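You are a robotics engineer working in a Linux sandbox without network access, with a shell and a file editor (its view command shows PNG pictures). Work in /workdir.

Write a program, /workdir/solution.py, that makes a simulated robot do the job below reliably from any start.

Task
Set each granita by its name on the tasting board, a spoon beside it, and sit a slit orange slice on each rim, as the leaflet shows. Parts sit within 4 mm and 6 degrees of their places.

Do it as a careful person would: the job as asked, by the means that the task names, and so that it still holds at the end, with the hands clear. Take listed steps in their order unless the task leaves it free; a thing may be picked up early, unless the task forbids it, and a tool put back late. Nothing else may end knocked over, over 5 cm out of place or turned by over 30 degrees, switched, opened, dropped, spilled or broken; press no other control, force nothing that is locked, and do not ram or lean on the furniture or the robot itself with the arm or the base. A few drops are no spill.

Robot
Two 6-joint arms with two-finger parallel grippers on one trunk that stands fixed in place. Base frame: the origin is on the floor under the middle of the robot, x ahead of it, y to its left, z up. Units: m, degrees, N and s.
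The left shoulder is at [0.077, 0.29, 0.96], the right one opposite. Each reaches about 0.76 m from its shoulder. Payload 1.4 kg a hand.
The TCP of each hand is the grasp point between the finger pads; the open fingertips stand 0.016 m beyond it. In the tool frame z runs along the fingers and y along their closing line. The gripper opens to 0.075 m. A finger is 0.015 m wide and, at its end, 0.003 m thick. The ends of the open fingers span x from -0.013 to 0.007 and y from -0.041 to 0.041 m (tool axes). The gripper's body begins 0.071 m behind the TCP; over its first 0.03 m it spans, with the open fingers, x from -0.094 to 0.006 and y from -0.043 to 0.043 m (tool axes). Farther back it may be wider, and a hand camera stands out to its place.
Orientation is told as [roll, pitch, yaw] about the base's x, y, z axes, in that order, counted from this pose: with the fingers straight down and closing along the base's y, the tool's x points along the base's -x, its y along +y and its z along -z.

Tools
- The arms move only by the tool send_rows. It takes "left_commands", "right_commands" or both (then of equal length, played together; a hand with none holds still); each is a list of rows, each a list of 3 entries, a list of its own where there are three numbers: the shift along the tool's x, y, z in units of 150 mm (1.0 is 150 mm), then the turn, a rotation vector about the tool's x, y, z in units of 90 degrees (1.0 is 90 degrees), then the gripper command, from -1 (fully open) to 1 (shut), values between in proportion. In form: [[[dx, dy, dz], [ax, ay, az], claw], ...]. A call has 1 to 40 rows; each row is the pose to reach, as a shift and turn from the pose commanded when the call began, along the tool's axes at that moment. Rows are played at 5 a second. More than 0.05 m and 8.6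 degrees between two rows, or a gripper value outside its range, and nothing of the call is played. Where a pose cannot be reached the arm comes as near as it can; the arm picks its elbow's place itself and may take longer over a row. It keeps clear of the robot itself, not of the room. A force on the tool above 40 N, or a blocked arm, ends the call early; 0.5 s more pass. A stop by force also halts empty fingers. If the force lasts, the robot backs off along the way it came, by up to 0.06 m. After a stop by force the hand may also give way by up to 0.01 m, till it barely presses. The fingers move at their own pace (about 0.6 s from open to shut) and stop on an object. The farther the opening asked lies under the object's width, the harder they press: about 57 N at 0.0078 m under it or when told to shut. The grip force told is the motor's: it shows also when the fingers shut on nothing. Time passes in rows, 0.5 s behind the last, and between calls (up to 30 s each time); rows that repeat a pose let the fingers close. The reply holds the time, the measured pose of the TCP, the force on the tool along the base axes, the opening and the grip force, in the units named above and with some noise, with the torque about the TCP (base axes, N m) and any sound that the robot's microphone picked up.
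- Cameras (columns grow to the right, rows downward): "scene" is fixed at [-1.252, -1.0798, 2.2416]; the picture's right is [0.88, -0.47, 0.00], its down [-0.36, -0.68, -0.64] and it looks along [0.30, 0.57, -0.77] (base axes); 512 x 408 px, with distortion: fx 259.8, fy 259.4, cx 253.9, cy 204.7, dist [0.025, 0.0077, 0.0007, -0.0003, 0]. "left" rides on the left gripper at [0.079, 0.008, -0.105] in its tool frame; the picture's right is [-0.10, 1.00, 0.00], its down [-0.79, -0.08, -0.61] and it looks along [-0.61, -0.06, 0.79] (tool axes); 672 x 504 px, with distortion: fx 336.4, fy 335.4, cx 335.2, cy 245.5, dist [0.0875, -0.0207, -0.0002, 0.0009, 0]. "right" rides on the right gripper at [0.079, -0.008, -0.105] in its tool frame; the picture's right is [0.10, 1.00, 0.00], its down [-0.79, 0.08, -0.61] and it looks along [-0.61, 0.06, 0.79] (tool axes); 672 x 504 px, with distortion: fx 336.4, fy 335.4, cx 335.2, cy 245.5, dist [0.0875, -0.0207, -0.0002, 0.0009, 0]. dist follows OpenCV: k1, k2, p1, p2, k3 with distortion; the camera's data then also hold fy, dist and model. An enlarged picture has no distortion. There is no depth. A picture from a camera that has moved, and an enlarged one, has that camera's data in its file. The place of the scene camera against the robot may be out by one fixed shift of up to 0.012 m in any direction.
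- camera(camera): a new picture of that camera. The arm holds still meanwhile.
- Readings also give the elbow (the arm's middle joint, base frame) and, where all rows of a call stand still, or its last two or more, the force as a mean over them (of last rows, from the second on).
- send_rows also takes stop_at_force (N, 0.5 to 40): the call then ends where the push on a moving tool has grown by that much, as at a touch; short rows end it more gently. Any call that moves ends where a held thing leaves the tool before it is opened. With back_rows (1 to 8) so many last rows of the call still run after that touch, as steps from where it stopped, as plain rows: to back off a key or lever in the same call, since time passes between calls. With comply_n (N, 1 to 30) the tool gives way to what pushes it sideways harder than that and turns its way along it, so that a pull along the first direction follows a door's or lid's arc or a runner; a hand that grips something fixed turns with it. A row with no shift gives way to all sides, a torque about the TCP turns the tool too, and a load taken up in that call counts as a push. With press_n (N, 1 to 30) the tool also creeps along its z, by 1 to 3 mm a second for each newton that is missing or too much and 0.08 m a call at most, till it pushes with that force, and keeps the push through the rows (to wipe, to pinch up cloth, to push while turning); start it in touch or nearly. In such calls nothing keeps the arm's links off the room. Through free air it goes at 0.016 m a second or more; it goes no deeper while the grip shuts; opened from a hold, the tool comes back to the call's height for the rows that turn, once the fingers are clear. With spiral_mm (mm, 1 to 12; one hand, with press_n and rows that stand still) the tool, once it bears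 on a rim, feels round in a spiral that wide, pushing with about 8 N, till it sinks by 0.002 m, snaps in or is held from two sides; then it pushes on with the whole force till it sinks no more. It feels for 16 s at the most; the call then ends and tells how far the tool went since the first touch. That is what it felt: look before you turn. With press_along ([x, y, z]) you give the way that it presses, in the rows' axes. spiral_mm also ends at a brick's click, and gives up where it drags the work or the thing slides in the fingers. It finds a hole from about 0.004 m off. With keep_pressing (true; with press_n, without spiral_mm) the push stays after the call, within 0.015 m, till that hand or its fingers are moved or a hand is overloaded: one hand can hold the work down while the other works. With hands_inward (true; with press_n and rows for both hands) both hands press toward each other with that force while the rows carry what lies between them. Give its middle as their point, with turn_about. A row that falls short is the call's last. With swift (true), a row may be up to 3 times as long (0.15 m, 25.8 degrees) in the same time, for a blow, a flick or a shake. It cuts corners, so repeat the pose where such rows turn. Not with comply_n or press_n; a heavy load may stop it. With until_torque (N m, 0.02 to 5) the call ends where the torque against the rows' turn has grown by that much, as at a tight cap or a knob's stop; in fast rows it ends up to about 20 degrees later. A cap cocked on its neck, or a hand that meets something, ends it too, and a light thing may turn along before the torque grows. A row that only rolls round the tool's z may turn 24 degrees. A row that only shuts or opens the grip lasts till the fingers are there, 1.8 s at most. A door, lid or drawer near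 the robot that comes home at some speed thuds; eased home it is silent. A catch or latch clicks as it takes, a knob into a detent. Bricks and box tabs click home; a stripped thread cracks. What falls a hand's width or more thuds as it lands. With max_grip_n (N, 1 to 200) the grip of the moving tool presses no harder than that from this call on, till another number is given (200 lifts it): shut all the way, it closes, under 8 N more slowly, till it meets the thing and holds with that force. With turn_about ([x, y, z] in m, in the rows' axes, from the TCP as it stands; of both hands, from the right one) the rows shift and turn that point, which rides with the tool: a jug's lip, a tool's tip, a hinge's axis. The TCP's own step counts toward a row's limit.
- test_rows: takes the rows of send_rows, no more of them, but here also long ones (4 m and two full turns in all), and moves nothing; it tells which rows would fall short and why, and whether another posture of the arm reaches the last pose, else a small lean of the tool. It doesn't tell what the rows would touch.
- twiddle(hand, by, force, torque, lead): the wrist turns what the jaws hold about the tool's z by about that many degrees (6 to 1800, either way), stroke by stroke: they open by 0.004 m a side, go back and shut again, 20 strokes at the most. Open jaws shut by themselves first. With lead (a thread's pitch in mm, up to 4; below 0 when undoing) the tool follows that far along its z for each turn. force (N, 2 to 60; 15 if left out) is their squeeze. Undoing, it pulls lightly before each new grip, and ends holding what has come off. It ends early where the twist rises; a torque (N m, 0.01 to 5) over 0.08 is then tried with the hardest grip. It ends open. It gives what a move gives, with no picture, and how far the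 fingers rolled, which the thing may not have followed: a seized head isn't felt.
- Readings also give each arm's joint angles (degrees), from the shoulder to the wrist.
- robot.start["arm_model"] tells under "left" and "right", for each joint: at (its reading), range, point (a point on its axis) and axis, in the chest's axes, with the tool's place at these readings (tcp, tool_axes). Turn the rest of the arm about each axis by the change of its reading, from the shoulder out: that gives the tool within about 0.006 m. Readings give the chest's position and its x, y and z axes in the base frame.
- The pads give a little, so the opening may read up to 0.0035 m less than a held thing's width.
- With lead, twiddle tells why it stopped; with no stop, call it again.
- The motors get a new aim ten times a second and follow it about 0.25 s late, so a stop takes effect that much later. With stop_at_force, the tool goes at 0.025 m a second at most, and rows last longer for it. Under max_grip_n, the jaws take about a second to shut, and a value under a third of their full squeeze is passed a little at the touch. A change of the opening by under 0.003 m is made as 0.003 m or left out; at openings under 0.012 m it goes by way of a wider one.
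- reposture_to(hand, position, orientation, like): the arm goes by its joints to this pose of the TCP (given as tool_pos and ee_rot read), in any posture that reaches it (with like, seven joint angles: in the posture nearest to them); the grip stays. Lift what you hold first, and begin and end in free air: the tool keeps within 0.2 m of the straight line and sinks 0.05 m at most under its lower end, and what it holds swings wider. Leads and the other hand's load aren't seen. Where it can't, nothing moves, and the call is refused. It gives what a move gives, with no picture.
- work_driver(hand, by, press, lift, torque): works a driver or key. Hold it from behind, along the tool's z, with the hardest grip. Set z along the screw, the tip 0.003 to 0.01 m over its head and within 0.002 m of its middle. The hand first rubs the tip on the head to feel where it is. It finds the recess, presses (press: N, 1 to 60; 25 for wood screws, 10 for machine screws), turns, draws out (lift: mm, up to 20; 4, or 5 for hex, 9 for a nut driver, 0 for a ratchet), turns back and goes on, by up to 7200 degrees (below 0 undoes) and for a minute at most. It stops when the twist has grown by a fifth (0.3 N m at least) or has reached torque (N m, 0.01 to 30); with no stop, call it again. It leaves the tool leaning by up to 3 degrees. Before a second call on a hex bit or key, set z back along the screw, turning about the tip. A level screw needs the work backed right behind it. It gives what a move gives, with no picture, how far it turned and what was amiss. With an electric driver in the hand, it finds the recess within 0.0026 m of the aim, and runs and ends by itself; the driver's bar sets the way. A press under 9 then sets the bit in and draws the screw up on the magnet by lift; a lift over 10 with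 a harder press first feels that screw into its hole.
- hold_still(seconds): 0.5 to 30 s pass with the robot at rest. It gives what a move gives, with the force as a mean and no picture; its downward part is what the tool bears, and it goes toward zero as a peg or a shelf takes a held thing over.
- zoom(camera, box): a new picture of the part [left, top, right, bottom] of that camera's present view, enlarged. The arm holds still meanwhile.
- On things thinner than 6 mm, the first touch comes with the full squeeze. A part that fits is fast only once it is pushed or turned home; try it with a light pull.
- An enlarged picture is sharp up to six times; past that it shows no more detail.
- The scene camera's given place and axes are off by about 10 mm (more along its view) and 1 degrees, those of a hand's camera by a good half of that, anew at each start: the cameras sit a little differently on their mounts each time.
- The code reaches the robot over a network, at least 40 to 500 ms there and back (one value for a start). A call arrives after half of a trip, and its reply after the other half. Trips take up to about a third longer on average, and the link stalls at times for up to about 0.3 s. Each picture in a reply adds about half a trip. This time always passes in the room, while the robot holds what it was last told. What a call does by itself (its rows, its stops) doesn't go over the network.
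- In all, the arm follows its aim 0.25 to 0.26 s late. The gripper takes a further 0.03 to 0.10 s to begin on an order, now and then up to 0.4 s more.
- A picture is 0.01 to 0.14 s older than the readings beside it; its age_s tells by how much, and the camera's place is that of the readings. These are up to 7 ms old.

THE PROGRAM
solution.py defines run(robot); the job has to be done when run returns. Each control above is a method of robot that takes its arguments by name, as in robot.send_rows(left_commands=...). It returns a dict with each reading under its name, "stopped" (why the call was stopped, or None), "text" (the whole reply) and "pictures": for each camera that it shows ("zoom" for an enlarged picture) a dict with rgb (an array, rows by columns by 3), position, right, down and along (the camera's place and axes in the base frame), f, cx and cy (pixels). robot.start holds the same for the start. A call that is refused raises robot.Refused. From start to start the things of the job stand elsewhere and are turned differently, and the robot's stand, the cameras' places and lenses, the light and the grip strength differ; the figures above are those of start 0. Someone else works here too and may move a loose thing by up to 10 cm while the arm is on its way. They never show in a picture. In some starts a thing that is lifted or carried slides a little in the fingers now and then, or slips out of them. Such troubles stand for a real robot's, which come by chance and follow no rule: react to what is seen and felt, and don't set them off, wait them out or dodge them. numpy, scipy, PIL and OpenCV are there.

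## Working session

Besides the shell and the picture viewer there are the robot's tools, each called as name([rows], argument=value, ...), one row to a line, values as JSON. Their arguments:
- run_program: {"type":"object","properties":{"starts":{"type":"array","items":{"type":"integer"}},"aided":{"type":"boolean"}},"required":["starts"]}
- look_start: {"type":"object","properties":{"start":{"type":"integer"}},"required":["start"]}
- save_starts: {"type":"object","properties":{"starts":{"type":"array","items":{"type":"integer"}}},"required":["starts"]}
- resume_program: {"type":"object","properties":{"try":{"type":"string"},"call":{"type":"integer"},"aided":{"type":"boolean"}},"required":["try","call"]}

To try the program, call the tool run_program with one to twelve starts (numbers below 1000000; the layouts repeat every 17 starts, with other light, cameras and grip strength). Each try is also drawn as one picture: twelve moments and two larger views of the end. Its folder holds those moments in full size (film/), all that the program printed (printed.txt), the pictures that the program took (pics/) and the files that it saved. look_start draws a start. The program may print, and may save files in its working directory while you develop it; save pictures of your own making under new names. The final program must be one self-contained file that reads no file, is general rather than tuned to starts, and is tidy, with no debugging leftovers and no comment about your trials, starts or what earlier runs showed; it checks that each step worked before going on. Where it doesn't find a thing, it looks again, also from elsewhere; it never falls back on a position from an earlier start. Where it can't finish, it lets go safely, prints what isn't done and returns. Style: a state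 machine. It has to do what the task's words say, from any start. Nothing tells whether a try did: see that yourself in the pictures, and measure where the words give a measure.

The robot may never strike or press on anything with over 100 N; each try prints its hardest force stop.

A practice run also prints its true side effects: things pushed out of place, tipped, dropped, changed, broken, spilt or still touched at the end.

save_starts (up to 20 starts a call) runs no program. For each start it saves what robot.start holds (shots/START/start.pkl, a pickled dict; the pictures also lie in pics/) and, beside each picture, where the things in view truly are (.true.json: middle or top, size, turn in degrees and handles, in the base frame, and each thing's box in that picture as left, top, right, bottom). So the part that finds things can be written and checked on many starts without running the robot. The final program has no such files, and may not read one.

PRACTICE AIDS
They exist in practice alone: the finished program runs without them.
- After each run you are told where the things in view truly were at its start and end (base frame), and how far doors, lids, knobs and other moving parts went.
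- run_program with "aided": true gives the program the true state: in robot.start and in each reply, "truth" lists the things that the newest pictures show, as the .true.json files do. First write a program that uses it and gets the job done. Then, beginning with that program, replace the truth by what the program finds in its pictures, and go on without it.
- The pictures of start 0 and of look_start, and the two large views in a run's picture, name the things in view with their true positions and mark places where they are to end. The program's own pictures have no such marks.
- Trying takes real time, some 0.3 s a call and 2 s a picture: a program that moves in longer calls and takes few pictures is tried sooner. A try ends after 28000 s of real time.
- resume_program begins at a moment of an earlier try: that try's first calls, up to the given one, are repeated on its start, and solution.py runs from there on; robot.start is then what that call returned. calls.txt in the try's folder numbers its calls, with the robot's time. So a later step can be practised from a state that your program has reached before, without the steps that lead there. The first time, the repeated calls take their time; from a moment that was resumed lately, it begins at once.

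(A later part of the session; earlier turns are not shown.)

```bash
cd /workdir && ./build.sh dev/log.py && wc -l solution.py src/*.py && cat src/75_plan.py src/80_cell.py
```

```text
built
  2009 solution.py
   151 src/10_kin.py
   206 src/20_arm.py
   210 src/30_view.py
   144 src/40_shapes.py
    91 src/50_calib.py
   230 src/60_locate.py
   149 src/70_space.py
   143 src/75_plan.py
   199 src/80_cell.py
   131 src/85_hands.py
   272 src/90_job.py
  3935 total


# ---------------------------------------------------------------- choosing grips and the order of work

# Poses are those of the tool in a thing's frame, turns are the thing's symmetries, opening is the fingers' gap
# beside it, lift is how far it is raised and approach from how far the fingers come; force and weight are in N.
Grips = collections.namedtuple("Grips", "poses costs turns opening lift approach force weight")


def fingertip(tilt):
    """The tool tilted toward +x, with the lower corner of its fingertips at the origin."""
    return ry(-tilt) @ DOWN @ shift((np.interp(tilt, [-10, 10], [END_WIDTH, 0]) - FINGER_FACE) * MM, 0, -FINGER_END * MM)


def spoon_grips():
    """Across the handle's arch, from either end."""
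    along, heading, tilt, lean, depth = combinations((-32, -20, -8, 2), (0, 180), range(-30, 61, 6), (-10, 0, 10), (5.5, 4))
    poses = shift(along * MM, 0, 0.006) @ rz(heading) @ rx(lean) @ shift(0, 0, -depth * MM) @ fingertip(tilt)
    costs = ((along + 5) / 16) ** 2 + np.abs(lean) / 5 + np.maximum(0, tilt - 40) / 15 + np.maximum(0, 20 - tilt) / 40
    return Grips(poses, costs + 1.5 * (5.5 - depth), np.eye(4)[None], 0.016, 0.02, 0.02, 25, 0.1)


def glass_grips():
    """A pinch on the wall at either side, between the rim and the granita."""
    side, tilt = combinations((1, -1), range(10, 71, 5))
    ahead, depth = np.interp(tilt, [15, 35, 50, 60, 70], [-6, -2.5, 1.5, 5, 9]), np.interp(tilt, [45, 60, 70], [14, 12, 10])
    poses = (shift(0, side * (RIM_RADIUS - 1) * MM, RIM_HEIGHT * MM) @ rx(-4 * side)
             @ shift(ahead * MM, 0, -depth * MM) @ fingertip(tilt))
    costs = np.interp(tilt, [10, 35, 55, 60, 65, 70], [1.2, 0, 1, 1.8, 4, 9])
    return Grips(poses, costs, rz(np.arange(0, 360, 8)), 0.014, 0.026, 0.03, 30, 1.8)


def slice_grips():
    """By the faces above the slit, since a grip across the peel would crush it."""
    tilt = np.arange(-20.0, 69, 4)
    poses = rx(-90) @ shift(-0.002, 0, 0.006) @ fingertip(tilt)
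    return Grips(poses, np.abs(tilt - 25) / 30, ry(np.array([0, 180])), 0.012, 0.033, 0.03, 6, 0.0)


def rim_pushes():
    """Open fingers astride a glass's wall, with their ends square against a slice that is at its place."""
    tilt = np.arange(35.0, 76, 5)
    depth, slant = np.interp(tilt, [45, 50, 75], [10, 9.5, 4.4]), np.radians(tilt)
    front = np.minimum(depth / np.tan(slant), END_WIDTH * np.cos(slant))
    poses = shift((1.5 - RIM_RADIUS) * MM, -(front + 1.5) * MM, (RIM_HEIGHT - depth) * MM) @ rz(90) @ fingertip(tilt)
    return Grips(poses, np.abs(tilt - 45) / 15, np.eye(4)[None], 0.015, 0.0, 0.03, 0, 0.0)


PUSHES, RUN_UP = rim_pushes(), 12    # a push begins so many degrees of the rim behind the slice
GRIPS = {"spoon": spoon_grips(), "glass": glass_grips(), "slice": slice_grips()}


def backed_off(tools, by):
    """Tool poses moved as nearly upward as the fingers can go without crossing what is between them."""
    closing = tools[..., :3, 1]
    return move(by * unit(UP - closing * closing[..., 2:])) @ tools


def grip_costs(arm, grips, poses, things):
    """What each grip (rows) costs with a thing in each of some poses (columns)."""
    tools = poses[None] @ grips.poses[:, None]
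    q = arm.solve(np.array([tools, backed_off(tools, grips.approach), shift(0, 0, grips.lift) @ tools]))
    costs = strain(arm, q).max(axis=0)
    room = np.where(np.isfinite(costs), 99.0, -9.0)
    for level in q:
        left = room > -2
        room[left] = np.minimum(room[left], clearance(arm, level[left], grips.opening, things))
    left = room > -2
    costs = np.where(left, costs + 3 * np.exp(-room / 2), np.inf)
    costs[left] += 2.5 * (line_of_sight(arm, q[1][left], tools[left][:, :3, 3], things, 0.025) < 1)
    return costs + grips.costs[:, None] / 2


class Place(Thing):
    """Where a thing can rest on a support.

    Swings are angles round the support at which it may be set down instead, if the support is then turned.
    """

    def __init__(self, kind, support, local, flavour=None, swings=(0,)):
        self.kind, self.support, self.local, self.flavour, self.swings = kind, support, local, flavour, np.array(swings)

    @property
    def pose(self):
        return self.support.pose @ self.local

    def ends(self):
        """The poses in which a thing may be set down, and what each costs."""
        turns = GRIPS[self.kind].turns
        poses = (self.support.pose @ rz(self.swings) @ self.local)[:, None] @ turns
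        return poses.reshape(-1, 4, 4), np.repeat(3 * (self.swings != 0) + self.swings / 15, len(turns))

    def blockers(self, things):
        points = carry(self.support.pose @ rz(self.swings) @ self.local, np.vstack([hull(self.kind), hull(self.kind) / 2]))
        return [thing for thing in things if thing.kind == self.kind and distance(points, [thing], 0).min() < 4]

    def costs(self, arm, things):
        poses, extra = self.ends()
        return (grip_costs(arm, GRIPS[self.kind], poses, things) + extra).min(axis=1)


def spot_of(thing):
    return Place(thing.kind, Thing("table", np.eye(4)), thing.pose)


REGRIP = 7.0    # what it costs to set a thing down on the way
LATER = 60.0    # what it costs to leave a thing for which there is no way as yet


def next_move(arms, loose, places, berths, things, whim):
    """The thing to move, the place to take it to and the arm to do it, or None.

    The place is a berth if the thing cannot get to its own in one grip. The choice looks ahead, so that
    the rest can be placed too. Whim gives a random cost to each grip of a thing that has given trouble.
    """
    stops = places + berths

    def table(place, but):
        return np.array([place.costs(arm, [thing for thing in things if thing not in but]) for arm in arms])

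    blockers = [stop.blockers(things) for stop in stops]
    ends = np.array([table(stop, but) for stop, but in zip(stops, blockers)])
    now = np.array([(table(spot_of(thing), [thing]) + whim(thing) + ends).min(axis=2) for thing in loose])
    later = np.array([(table(spot_of(thing), loose) + ends).min(axis=(1, 2)) for thing in loose])
    now[np.array([[but not in ([], [thing]) for but in blockers] for thing in loose])] = np.inf
    hops = np.array([(end + ends).min(axis=(1, 2)) + REGRIP for end in ends])
    misfit = np.array([[0 if thing.flavour == place.flavour else np.inf for place in places] for thing in loose])

    def onward(filled):
        """Cost from each stop to each place, by way of stops that are free."""
        free = np.array([not but and not stop.blockers(filled) for stop, but in zip(stops, blockers)])
        return csgraph.shortest_path(np.where(free[:, None], hops, np.inf))[:, :len(places)]

    first, options = now[..., None] + onward([])[:, None], []
    for k, place in enumerate(places):
        rest = np.minimum((later[..., None] + onward([place])).min(axis=1) + misfit, LATER)
        for i, thing in enumerate(loose):
            others = np.delete(np.delete(rest, i, axis=0), k, axis=1)
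            stop, arm = np.unravel_index(first[i, ..., k].argmin(), now.shape[1:])
            total = first[i, stop, arm, k] + misfit[i, k] + others[optimize.linear_sum_assignment(others)].sum()
            options.append((total, thing, stops[stop], arms[arm]))
    best = min(options, key=lambda option: option[0])
    return best[1:] if np.isfinite(best[0]) else None


# ---------------------------------------------------------------- looking round the table

# How far a thing may seem to be from where it is known to be, by what the arms' calibration leaves (mm, degrees).
STRAY = collections.defaultdict(lambda: np.repeat([1.6, 0.25], 3), glass=np.repeat([2.5, 0.3], 3), board=np.repeat([3.5, 0.5], 3))
# The share of its outline that is found if a thing is there, and the scores that make a find possible and sure.
MATCH = {"spoon": 0.5, "glass": 0.48, "slice": 0.42, "rail": 0.5, "rest": 0.5, "board": 0.55}
LIKELY = {"glass": (0.28, 0.4), "rail": (0.4, 0.53), "rest": (0.4, 0.5), "spoon": (0.33, 0.48), "slice": (0.3, 0.55)}


class Cell:
    """The two arms and what is known of the table."""

    def __init__(self, robot):
        self.arms = [Arm(robot, hand) for hand in SIDE]
        self.lenses = {arm: robot.start["pictures"][arm.hand] for arm in self.arms}
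        self.board, self.things, self.arm = None, [], None
        self.chance = np.random.default_rng(0)

    def every(self, kind):
        return [thing for thing in self.things if thing.kind == kind]

    def obstacles(self, *but):
        fixed = [Thing("robot", np.eye(4)), self.board, Thing("backdrop", self.board.pose)]
        return fixed + [thing for thing in self.things if thing not in but]

    def nearer_arm(self, point):
        return min(self.arms, key=lambda arm: np.linalg.norm(point - shoulder(arm.hand)) - 0.04 * (arm is self.arm))

    def travel(self, arm, q, room=22, but=None, **carrying):
        """Take an arm to a posture, once the other one is out of the way."""
        if self.arm not in (None, arm):
            self.travel(self.arm, parked(self.arm))
        self.arm, other = arm, self.arms[arm is self.arms[0]]
        resting = Thing("parked", move(shoulder(other.hand)) @ rz(parked(other)[0]))
        arm.sweep(route(arm, q, self.obstacles(but) + [resting], room, **carrying), 26 if carrying else 36)
        arm.trim = np.eye(4)

    def look(self, points=None):
        """A view from where the hand is, enlarged on some points if they are given."""
        arm, box = self.arm, None
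        if points is not None:
            whole, rays = self.lenses[arm], carry(inv(arm.tool() @ arm.mount), points)
            size = np.array(whole["rgb"].shape[1::-1])
            uv = np.clip(lens(whole, rays), 0, size)
            half = size / 2 * max(1 / 6, whole["f"] * MM / rays[:, 2].mean() / 5.5, *(np.ptp(uv, axis=0) + 50) / size)
            if half[0] < 0.36 * size[0]:
                centre = np.clip((uv.min(axis=0) + uv.max(axis=0)) / 2, half, size - half)
                box = np.r_[centre - half, centre + half].astype(int).tolist()
        return View(arm, arm.picture(box)).mask_robot()

    def look_at(self, thing, *more):
        """An enlarged view of a thing, without what stands in front of it."""
        view = self.look(np.vstack([carry(one.pose, hull(one.kind)) for one in (thing, *more)]))
        eye, middle = view.camera()[:3, 3], thing.middle()
        return view.mask([carry(other.pose, hull(other.kind)) for other in self.every("glass") + self.every("slice")
                          if np.linalg.norm(other.middle() - eye) < np.linalg.norm(middle - eye)
                          and distance(middle, [other], 0) > 15])

    def face(self, arm, point, *wishes, **limits):
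        """Bring an arm's camera to bear on a point; False if it cannot."""
        q = viewpoint(arm, point, self.obstacles(), *wishes, **limits)
        if q is not None:
            self.travel(arm, q)
        return q is not None

    def anchor(self, thing, view):
        """Trim the arm's pose in this posture by where a view shows a thing, if it shows enough of it."""
        if thing is self.board:
            view.mask([carry(glass.pose, hull("glass")) for glass in self.every("glass")])
        pose, fit = locate(EDGES[thing.kind], thing.pose, [view], STRAY[thing.kind])
        if fit.seen > (0.1 if thing is self.board else 0.25):
            if fit.match < MATCH[thing.kind] - 0.15:
                raise Setback(f"the {thing.kind} is not where it was seen")
            self.arm.trim = thing.pose @ inv(pose) @ view.trim

    def close_ups(self, arm, things, reach, sides):
        """Enlarged views of some things from those sides (elevation, heading) that the arm gets to."""
        middle = things[0].middle()
        for side in sides:
            if self.face(arm, middle, reach, *side):
                if (np.abs(carry(inv(self.board.pose), middle)) < BOARD_CORNERS[2] * MM + UP).all():
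                    self.anchor(self.board, self.look())
                yield self.look_at(*things)

    def inspect(self, thing, arm=None):
        """Measure a thing's pose from close by and two sides; False if it is not there."""
        arm, views = arm or self.nearer_arm(thing.middle()), []
        ahead = bearing(thing.middle() - shoulder(arm.hand))
        angles = [(58, ahead + 22), (32, ahead - 22)] if thing.kind == "glass" else [(65, ahead + 30), (45, ahead - 30)]
        if thing.kind == "slice" and not lies_flat(thing):
            angles = [(high, ahead + wrap(2 * (bearing(thing.pose[:3, axis]) - ahead)) / 2) for high, axis in ((65, 0), (35, 2))]
        angles.append((self.chance.uniform(40, 70), ahead + self.chance.uniform(-45, 45)))
        for view in self.close_ups(arm, [thing], 0.23, angles):
            views.append(view)
            if len(views) > 1:
                pose, fit = locate_at_rest(thing, views)
                if fit.match > MATCH[thing.kind] and fit.seen > 0.3:
                    thing.pose = pose
                    return True
        return False

    def find_board(self, lift):
        """Sweep the room with each hand's camera, then look at the board from many postures to calibrate."""
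        views = {arm: [] for arm in self.arms}
        for arm in self.arms:
            arm.reposture(parked(arm))
        for self.arm in self.arms:
            for swing in (20, -10, -35):
                self.arm.sweep(np.linspace(self.arm.joints(), [SIDE[self.arm.hand] * swing, 15, 66 - lift, 78, 0, 0], 8), 36)
                views[self.arm].append(self.look().mask_robot(14))
            self.arm.sweep(np.linspace(self.arm.joints(), parked(self.arm), 8), 36)
        sweeps = sum(views.values(), [])
        rough = spot_board(sweeps)
        if rough is None:
            raise Setback("the tasting board was not found")
        self.board = Thing("board", rough)
        for arm in self.arms:
            s, ahead = SIDE[arm.hand], bearing(rough[:3, 1])
            for x, y, reach, elevation, heading, roll in (
                    (30, 0, 0.42, 50, -20, 15), (140, 0, 0.3, 50, 0, 0), (140, -30, 0.32, 28, 5, 0),
                    (20, -20, 0.3, 35, -25, 0), (-60, -30, 0.32, 35, -20, 0), (60, -30, 0.3, 40, 15, -25),
                    (80, -90, 0.3, 70, None, -80), (80, -90, 0.3, 70, None, 80)):
                if self.face(arm, carry(rough, [-s * x * MM, y * MM, 0]), reach, elevation,
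                             None if heading is None else ahead + s * heading, s * roll, floor=SKYLINE + 0.015):
                    views[arm].append(self.look())
            fit_mount(arm, views[arm])
        close = [view for pair in itertools.zip_longest(*views.values()) for view in pair if view and view not in sweeps]
        self.board.pose, matched = calibrate(self.arms, close, rough)
        if any(sum(view.arm is arm for view in matched) < 5 for arm in self.arms):
            raise Setback("the arms could not be calibrated on the board")
        for arm in self.arms:
            arm.jaws(0.016)
        return matched

    def scan(self, jitter, hint=None):
        """Views of the table round the board, shifted by up to jitter mm, and of a spot where something was lost."""
        views = []
        for arm in sorted(self.arms, key=lambda arm: arm is not self.arm):
            if hint is not None and arm is self.nearer_arm(hint):
                for turn in (35, -35):
                    if self.face(arm, hint, 0.27, 60, bearing(hint - shoulder(arm.hand)) + turn, floor=SKYLINE + 0.015):
                        views.append(self.look())
            for x, y in ((100, -20), (-150, -170), (0, -190), (200, -200), (380, -170), (460, -30), (380, 160)):
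                dx, dy, de = self.chance.uniform(-jitter, jitter, 3)
                spot = carry(self.board.pose, [(dx - SIDE[arm.hand] * x) * MM, (y + dy) * MM, 0])
                if self.face(arm, spot, 0.32, 68 + de / 5, floor=SKYLINE + 0.015):
                    views.append(self.look())
        return views

    def board_has_moved(self, views):
        """Check the board's pose in some views, and follow it if it has been moved."""
        def fitted(guess, spread):
            return locate(board_edges, guess, witnesses(views, guess[:3, 3]), spread)

        rough = spot_board(views) if fitted(self.board.pose, STRAY["board"])[1].match < MATCH["board"] else None
        if rough is not None:
            self.board.pose = fitted(rough, [5, 5, 0.01, 0.01, 0.01, 1])[0]
        return rough is not None

    def admit(self, finds, count):
        """Add finds to the things known until there are so many of their kind; doubtful ones get a closer look."""
        doubts = 0
        for score, thing in finds:
            possible, sure = LIKELY[thing.kind]
            known = self.every(thing.kind)
            if len(known) >= count or score < possible or doubts > 3:
                break
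            if any(same(thing, other) for other in known) or thing.kind == "glass" and not thing.flavour:
                continue
            doubts += score < sure
            self.things.append(thing)
            if score < sure and (not self.inspect(thing) or any(same(thing, other) for other in known)):
                self.things.remove(thing)

    def identify(self, views):
        """Find in some views whatever of the job's things is not known."""
        centre = carry(self.board.pose, [0, -0.2, 0])
        for kind, count, radius in (("glass", 4, 0.75), ("rail", 1, 0.45), ("rest", 1, 0.45), ("spoon", 4, 0.6)):
            if len(self.every(kind)) < count:
                self.admit(discover(kind, views, self.obstacles(), centre, radius), count)
        for support in self.every("rail") + self.every("glass"):
            if len(self.every("slice")) < 4:
                self.admit(slices_on(support, views), 4)
        if len(self.every("slice")) < 4:
            self.admit(discover_slices(views, self.obstacles()), 4)


def parked(arm):
    return np.array([SIDE[arm.hand] * 30, -20, 100, 75, 0, 0])


def lies_flat(thing):
    return abs(thing.pose[2, 2]) > 0.7


def same(thing, other):
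    return np.linalg.norm(thing.middle() - other.middle()) < 0.012 or bool(thing.flavour) and thing.flavour == other.flavour
```

```bash
cd /workdir && cat src/85_hands.py
```

```text
# ---------------------------------------------------------------- handling things

# How far a thing may sit off in the fingers if it has not slid, in its own axes (mm, degrees).
IN_HAND = {"spoon": [0.8, 0.5, 1, 2, 3, 1], "glass": [2, 1, 1.5, 2, 2, 0.01], "slice": [0.7, 1.5, 0.4, 0.1, 0.1, 1]}


class Hands(Cell):
    """Taking hold of a thing, steering it and letting it go."""

    def __init__(self, robot):
        super().__init__(robot)
        self.held, self.hold = None, None    # the thing between the fingers, and its pose in the tool's axes

    def widest(self, arm, thing, tool):
        """How far the fingers can open round a thing without crowding others."""
        openings = GRIPS[thing.kind].opening + np.array([6, 4, 2, 0]) * MM
        rooms = np.array([clearance(arm, arm.solve(tool[None]), opening, self.obstacles(thing))[0] for opening in openings])
        return openings[-1] if thing.kind == "glass" else openings[np.argmax(rooms >= min(2, rooms[-1] - 0.2))]

    def edge(self, tool, distances, tries=7):
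        """Move the open fingers along their way to or from a grip, keeping them centred on the thing."""
        axes = np.eye(4)
        axes[:3, 1], axes[:3, 2] = tool[:3, 1], backed_off(tool, 1)[:3, 3] - tool[:3, 3]
        axes[:3, 0] = np.cross(axes[:3, 1], axes[:3, 2])
        for far in distances:
            self.arm.glide(backed_off(tool, far))
            self.arm.settle(backed_off(tool, far), (2, 0.9, 3) if far else (1, 0.8, 0.9), axes=axes, tries=tries)

    def reach_for(self, arm, thing, grip, opening):
        """Bring an arm's open fingers to a pose on a thing, after a last look at it on the way in."""
        tool, far = thing.pose @ grip, GRIPS[thing.kind].approach
        arm.jaws(opening)
        self.travel(arm, arm.solve(backed_off(tool, far)))
        self.edge(tool, [0.8 * far])
        self.anchor(thing, self.look_at(thing))
        self.edge(tool, [0.4 * far, 0])
        if gap(tool, arm.tool())[2] > 3.5:
            self.edge(arm.tool(), [0.6 * far], tries=2)
            raise Setback(f"the fingers do not get down to a {thing.kind}")

    def grasp(self, arm, thing, grip, force):
        """Close an arm's fingers on a thing, which centres it and squares it up between them."""
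        self.reach_for(arm, thing, grip, self.widest(arm, thing, thing.pose @ grip))
        miss = gap(np.eye(4), inv(arm.tool()) @ thing.pose @ grip)
        self.held, self.hold = thing, twist(miss * [1, 0, 1, 0, 1, 0]) @ inv(grip)
        arm.grip(force)
        if not arm.holds():
            raise Setback(f"the fingers missed a {thing.kind}")

    def orbit(self, tool, axis, start, stop):
        """Take the hand round an upright axis, between two angles that count from a tool pose."""
        self.arm.sweep(self.arm.solve(swung(tool, axis, np.linspace(start, stop, 20)[1:])), 14)

    def slide(self, arm, glass, push, swing):
        """Push a slice that hangs so many degrees short of its place along the rim until it is there."""
        tool, start = glass.pose @ push, max(swing, 0) + RUN_UP
        self.reach_for(arm, glass, rz(start) @ push, PUSHES.opening)
        self.orbit(tool, glass.pose, start, 9)
        self.anchor(glass, self.look_at(glass))
        arm.settle(swung(tool, glass.pose, 8), (1, 1.5, 1), 0.9, axes=glass.pose, tries=4)
        arm.settle(glass.pose @ shift(0, -0.0008, 0) @ push, (1.5, 1, 1.5), axes=glass.pose, tries=4)
        arm.glide(move(0.004 * (UP - glass.pose[:3, 1])) @ arm.tool())
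        arm.glide(move(0.025 * UP - 0.006 * glass.pose[:3, 1]) @ arm.tool())

    def steer(self, pose, within, point=np.eye(4), **options):
        """Move the held thing until a frame on it is at a pose, within so many mm; returns what is left of the way."""
        self.arm.glide(pose @ inv(self.hold @ point))
        self.arm.settle(pose, within, point=self.hold @ point, **options)
        return gap(self.arm.tool() @ self.hold @ point, pose)

    def look_in_hand(self, *more):
        """Measure how the thing sits in the fingers; returns the view, with the thing left out of account."""
        arm, thing = self.arm, self.held
        thing.pose = arm.tool() @ self.hold
        if not arm.holds():
            raise Setback(f"a {thing.kind} has left the fingers")
        view = self.look_at(thing, *more)
        fits = [locate(EDGES[thing.kind], arm.tool() @ self.hold, [view], np.multiply(IN_HAND[thing.kind], slack))
                for slack in (1, 4)]
        pose, fit = fits[int(fits[1][1].match > fits[0][1].match + 0.06)]
        if fit.match < MATCH[thing.kind] - 0.22 and fit.seen > 0.3:
            raise Setback(f"a {thing.kind} is not seen in the fingers")
        thing.pose, self.hold = pose, inv(arm.tool()) @ pose
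        return view.mask([carry(pose, hull(thing.kind))] * (thing.kind != "spoon"))

    def lay(self, end):
        self.steer(shift(0, 0, 0.005) @ end, (0.8, 0.8, 1.5))
        self.arm.glide(shift(0, 0, 0.0005) @ end @ inv(self.hold), learn=0)

    def seat(self, end):
        """The recess is barely wider than the foot, so its near edge is dipped in and drawn to the wall first."""
        toe, dip = shift(-FOOT_RADIUS * MM, 0, 0), ry(-6)
        self.steer(end @ toe @ shift(0.003, 0, 0.008) @ dip, (1.2, 0.5, 1.5), toe, axes=end)
        self.steer(end @ toe @ shift(0.003, 0, 0.001) @ dip, (1.5, 0.6, 1.0), toe, axes=end, tries=5)
        self.steer(end @ toe @ shift(-0.002, 0, 0.001) @ dip, (1.6, 1.0, 1.2), toe, axes=end, tries=3)
        self.arm.weight /= 3
        self.arm.glide(end @ toe @ shift(-0.002, 0, 0) @ inv(self.hold @ toe), learn=0)

    def hang(self, end):
        """Lower the slit over the rim; where it does not go on, try again a little to either side."""
        for aside in (0, 2.5, -2.5, 5, -5):
            over = end @ shift(aside * MM, 0, 0)
            self.steer(shift(0, 0, 0.0215) @ over, (0.6, 1.2, 1), axes=end)
            if self.steer(shift(0, 0, 0.012) @ over, (2, 2, 2), axes=end, tries=2)[2] > -4:
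                self.steer(shift(0, 0, 0.005) @ over, (1.5, 1.5, 1), axes=end, tries=3)
                self.arm.glide(shift(0, 0, 0.0005) @ over @ inv(self.hold), learn=0)
                return
        raise Setback("a slice does not go onto the rim")

    def let_go(self):
        arm, thing, far = self.arm, self.held, GRIPS[self.held.kind].approach
        arm.weight, self.held, self.hold = 0.0, None, None
        arm.jaws(self.widest(arm, thing, arm.tool()), 3)
        arm.sag = np.clip(arm.sag, -0.3, 0.1)
        self.edge(arm.tool(), [0.4 * far], tries=2)
        arm.glide(backed_off(arm.tool(), 0.6 * far))

    def clear_hand(self):
        """If the fingers hold something, lower it till it is nearly down; then open them."""
        if self.held:
            drops = shift(0, 0, -np.arange(0, 0.2, 0.002)) @ self.arm.tool()
            q = self.arm.solve(drops)
            room = clearance(self.arm, q, self.arm.width, self.obstacles(self.held), carry(self.hold, hull(self.held.kind)))
            try:
                if self.arm.holds():
                    self.arm.glide(drops[np.argmax((room < 0) | (self.arm.spare(q).min(axis=1) < 1))])
            finally:
                self.held.pose = self.arm.tool() @ self.hold
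                self.let_go()
```

```bash
cd /workdir && cat src/90_job.py
```

```text
# ---------------------------------------------------------------- the job

STEPS = ("spoon", "glass", "slice")    # in the leaflet's order
TOLERANCE = np.array([4.0, 6.0])       # mm, degrees
SWINGS = (0, *range(15, 71, 5))        # where on a rim a slice may be hung at first
PATIENCE = 16                          # setbacks before giving up


def aligned(kind, pose, like):
    """Of the poses in which a thing looks the same, the one that is nearest to another."""
    turned = pose @ (rz(np.arange(0, 360, 0.25)) if kind == "glass" else GRIPS[kind].turns)
    return turned[np.linalg.norm(gap(like, turned)[:, 3:], axis=1).argmin()]


def misfit(pose, place):
    """The shares of the tolerance that a pose uses up, in position and in angle."""
    miss = gap(np.eye(4), inv(place.pose) @ aligned(place.kind, pose, place.pose))
    miss[5] *= 0.7 if place.kind == "slice" else 1    # the slit has to follow the wall's slope
    return np.linalg.norm(miss.reshape(2, 3), axis=1) / TOLERANCE


class Job(Hands):
    """A state machine: each state does one step, checks it and returns the next state."""

    def __init__(self, robot):
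        super().__init__(robot)
        self.refused = robot.Refused
        self.places, self.names, self.done = [], {}, {}
        self.thing = self.place = self.origin = self.end = self.hint = None
        self.setbacks = 0   # in all
        self.stumbles = 0   # setbacks since the last grasp
        self.attempts = 0   # grasps since something was last ticked off
        self.searches = 0   # fruitless looks round since then

    def run(self):
        state = self.survey
        while state:
            try:
                state = state()
            except (Setback, self.refused) as setback:
                print("Setback:", setback)
                self.setbacks, self.stumbles = self.setbacks + 1, self.stumbles + 1
                if state == self.finish:
                    state = self.report
                else:
                    state = self.recover if self.setbacks < (PATIENCE if self.places else 4) else self.finish

    # ------------------------------------------------------------ states

    def survey(self):
        """Find the board, calibrate on it and read which granita goes where."""
        views = self.find_board(8 * self.setbacks)
        flavours = read_names(self.board.pose, views)
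        if flavours is None:
            raise Setback("the names on the board could not be read")
        for k, flavour in enumerate(flavours):
            recess = Place("glass", self.board, recess_pose(k), flavour)
            for place in (Place("spoon", self.board, slot_pose(k)), recess, Place("slice", recess, ON_RIM, swings=SWINGS)):
                self.places.append(place)
                self.names[place] = f"the {flavour} {place.kind}"
        return self.take_stock

    def take_stock(self):
        """Look over the table afresh for everything that is not yet in its place."""
        views = self.scan(60 * bool(self.things or self.searches), self.hint)
        if self.board_has_moved(views):
            self.done.clear()
        self.things, self.hint = list(self.done.values()), None
        self.identify(views)
        return self.choose

    def choose(self):
        """Pick the next move of the leaflet's earliest unfinished step."""
        wanting = [place for place in self.places if place not in self.done]
        if not wanting:
            return self.review
        if self.attempts > 12 or self.searches > 4:
            return self.finish
        kind = min((place.kind for place in wanting), key=STEPS.index)
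        places = [place for place in wanting if place.kind == kind]
        loose = [thing for thing in self.every(kind) if thing not in self.done.values()]
        for self.thing, self.place in itertools.product(loose, places):
            if self.sits(self.thing.pose) or self.on_rim():
                return self.check
        for berths in ([], self.berths(kind, loose)) if loose else ():
            choice = next_move(self.arms, loose, places, berths, self.obstacles(), self.whim)
            if choice:
                self.thing, self.place, arm = choice
                self.measure(arm)
                return self.pick
        for self.thing, self.place in itertools.product(loose, places):
            if kind == "slice" and self.place.blockers([self.thing]):
                return self.turn
        self.searches += 1
        return self.take_stock

    def pick(self):
        """Take hold of the chosen thing with a grip that also suits its place."""
        thing, grips, others = self.thing, GRIPS[self.thing.kind], self.obstacles(self.thing)
        costs = grip_costs(self.arm, grips, thing.pose @ grips.turns, others)
        costs += (self.place.costs(self.arm, others) + self.whim(thing))[:, None]
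        self.attempts, self.stumbles = self.attempts + 1, 0
        if not np.isfinite(costs.min()):
            return self.choose
        grip, turn = np.unravel_index(costs.argmin(), costs.shape)
        thing.pose = thing.pose @ grips.turns[turn]
        self.origin = spot_of(thing)
        self.grasp(self.arm, thing, grips.poses[grip], grips.force)
        return self.lift

    def lift(self):
        """Raise the thing clear of what it is on, and measure how it sits in the fingers."""
        arm, thing, grips = self.arm, self.thing, GRIPS[self.thing.kind]
        arm.weight, arm.load_at = grips.weight, move(thing.middle(self.hold))
        start = arm.tool() @ self.hold
        if not self.stumbles or distance(carry(start, hull(thing.kind)), self.obstacles(thing)).min() < 8:
            for share in (0.3, 0.6, 1) if thing.kind == "slice" else (1,):
                self.steer(shift(0, 0, share * grips.lift) @ start, (1.5, 1.5, 2.5) if share < 1 else (3, 3, 3), tries=3)
        self.look_in_hand()
        return self.transfer

    def transfer(self):
        """Carry the thing to just above its place."""
        arm, thing, grips = self.arm, self.thing, GRIPS[self.thing.kind]
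        ends, costs = self.place.ends()
        q = arm.solve(np.array([ends, shift(0, 0, grips.lift) @ ends]) @ inv(self.hold))
        room = clearance(arm, q[0], grips.opening, self.obstacles(thing))
        costs = costs + strain(arm, q).max(axis=0) + 3 * np.exp(-room / 2)
        if costs.min() > 45:
            raise Setback(f"a {thing.kind} cannot be set down the way it is held")
        self.end = ends[costs.argmin()]
        self.travel(arm, q[1, costs.argmin()], 14, thing, load=carry(self.hold, hull(thing.kind)), level=thing.kind == "glass")
        return self.put

    def put(self):
        """Sight the thing against its place, lower it home and let go."""
        thing, support, end = self.thing, self.place.support, self.end
        above = shift(0, 0, 0.027 if thing.kind == "slice" else 0.014)
        for _ in range(3):
            self.steer(above @ end, (1.5, 1.5, 2))
            if support.kind in EDGES:
                self.anchor(support, self.look_in_hand(support))
            else:
                self.look_in_hand()
            if np.abs(gap(self.arm.tool() @ self.hold, above @ end)).max() < 5:
                break
        {"spoon": self.lay, "glass": self.seat, "slice": self.hang}[thing.kind](end)
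        thing.pose = end
        self.let_go()
        return self.check

    def push(self):
        """Slide a slice along the rim to its place, which also squares it up."""
        glass, swing = self.place.support, self.swing()
        stages = glass.pose @ rz(np.linspace(swing + RUN_UP, 0, 4))
        costs = np.array([grip_costs(arm, PUSHES, stages, self.obstacles(self.done[glass], self.thing)).max(axis=1)
                          + 2 * (arm is not self.arm) for arm in self.arms])
        if swing < -2.5 or costs.min() > 20:
            return self.turn
        self.attempts += 1
        arm, push = np.unravel_index(costs.argmin(), costs.shape)
        self.slide(self.arms[arm], glass, PUSHES.poses[push], swing)
        self.thing.pose = self.place.pose
        return self.check

    def turn(self):
        """Turn a glass in its recess, to bring its slice round to where it can be pushed or taken."""
        glass, grips = self.done[self.place.support], GRIPS["glass"]
        others, angle = self.obstacles(glass, self.thing), np.clip(wrap(8 + 5 * self.attempts - self.swing()), -70, 70)
        costs = np.max([[grip_costs(arm, grips, glass.pose @ grips.turns @ rz(part),
                                    others + [Thing("garnish", swung(self.thing.pose, glass.pose, part))])
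                         + 2 * (arm is not self.arm) + self.whim(glass)[:, None] for arm in self.arms]
                        for part in np.linspace(0, angle, 4)], axis=0)
        self.attempts += 1
        if not np.isfinite(costs.min()):
            return self.choose
        arm, grip, turn = np.unravel_index(costs.argmin(), costs.shape)
        self.grasp(self.arms[arm], glass, grips.turns[turn] @ grips.poses[grip], 10)
        self.orbit(self.arm.tool(), glass.pose, 0, angle)
        self.thing.pose = swung(self.thing.pose, glass.pose, angle)
        self.let_go()
        return self.check

    def check(self):
        """Measure the thing, and tick it off if it sits at its own place."""
        self.measure(None)
        if self.sits(self.thing.pose):
            self.done[self.place], self.thing.pose = self.thing, self.place.pose
            self.attempts = self.searches = 0
            return self.choose
        return self.push if self.on_rim() else self.choose

    def review(self):
        """Look at everything once more, in case later work has disturbed it."""
        for k in range(0, len(self.places), 3):
            spoon, glass, slice_ = setting = [self.done[place] for place in self.places[k:k + 3]]
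            sides = [(55, bearing(spoon.pose[:3, 0]) + turn) for turn in (20, -15)]
            views = list(self.close_ups(self.nearer_arm(glass.middle()), [glass, spoon, slice_], 0.27, sides))
            for place, thing in zip(self.places[k:], setting):
                pose, fit = locate_at_rest(thing, views)
                if fit.match < MATCH[thing.kind] or misfit(pose, place).max() > 0.9:
                    if not self.inspect(thing) or misfit(thing.pose, place).max() > 0.95:
                        del self.done[place]
        self.setbacks += 1
        return self.choose if len(self.done) < len(self.places) and self.setbacks < PATIENCE else self.finish

    def recover(self):
        """After a setback: go on with what is still held, or put it back; else clear the hand and look again."""
        if not self.places:
            return self.survey
        if self.held and self.held is self.thing and self.arm.holds() and self.stumbles < 4:
            self.place = self.place if self.stumbles < 3 else self.origin
            return self.lift
        if self.held:
            self.hint = self.held.middle(self.arm.tool() @ self.hold) * [1, 1, 0] + BOARD_TOP * UP
        self.clear_hand()
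        return self.take_stock

    def finish(self):
        if self.places:
            self.clear_hand()
            self.travel(self.arm, parked(self.arm))
        return self.report

    def report(self):
        missing = [self.names[place] for place in self.places if place not in self.done] if self.places else ["everything"]
        print("Not done: " + ", ".join(missing) if missing else "The tasting board is set.")

    # ------------------------------------------------------------ helpers of the states

    def measure(self, arm):
        if not self.inspect(self.thing, arm):
            self.hint = self.thing.middle()
            raise Setback(f"a {self.thing.kind} is not where it was expected")

    def sits(self, pose):
        """Whether the thing in question is at its own place in this pose; the more tries, the less margin is kept."""
        return (self.place in self.places and self.place.flavour == self.thing.flavour
                and misfit(pose, self.place).max() < min(0.95, 0.68 + 0.04 * self.attempts))

    def swing(self):
        """How many degrees round the glass the slice in question is short of its place."""
        return bearing(-carry(inv(self.place.support.pose), self.thing.middle()))

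    def on_rim(self):
        """Whether the thing in question is a slice on its glass's rim, and pushing it home is still worth trying."""
        perch = swung(self.place.pose, self.place.support.pose, self.swing())
        return (self.place.support.kind == "glass" and self.attempts < 9 and not lies_flat(self.thing)
                and np.linalg.norm(gap(perch, self.thing.pose)[:3]) < 6)

    def berths(self, kind, loose):
        """Spots where a thing can be set down to be gripped anew, besides the free places of its kind."""
        rests = self.every("rest")
        if kind == "spoon":
            across = [shift(x * MM, 0, 0.015) @ rz(90) for x in range(-60, 61, 30)]
            along = [shift(0, -0.0065, 0.006) @ rz(yaw) for yaw in (-20, 20, 160, 200)]
            flat = [spot_of(thing) for thing in loose if thing.pose[2, 3] < TABLE + 0.004]
            return ([Place(kind, rest, local) for rest in rests for local in across + along]
                    + [Place(kind, spot.support, spot.local @ rz(yaw)) for spot in flat for yaw in range(60, 360, 60)])
        if kind == "glass":
            return [Place(kind, rest, shift(x * MM, -0.0065, 0.005)) for rest in rests for x in (-45, 45)]
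        return [Place(kind, rail, on_rail(along)) for rail in self.every("rail") for along in (-55, 0, 55)]

    def whim(self, thing):
        """Random costs for the grips, so that a thing that keeps failing is not taken the same way again."""
        return self.chance.uniform(0, 0.7 * max(0, self.attempts - 2), len(GRIPS[thing.kind].costs))


def run(robot):
    Job(robot).run()
```

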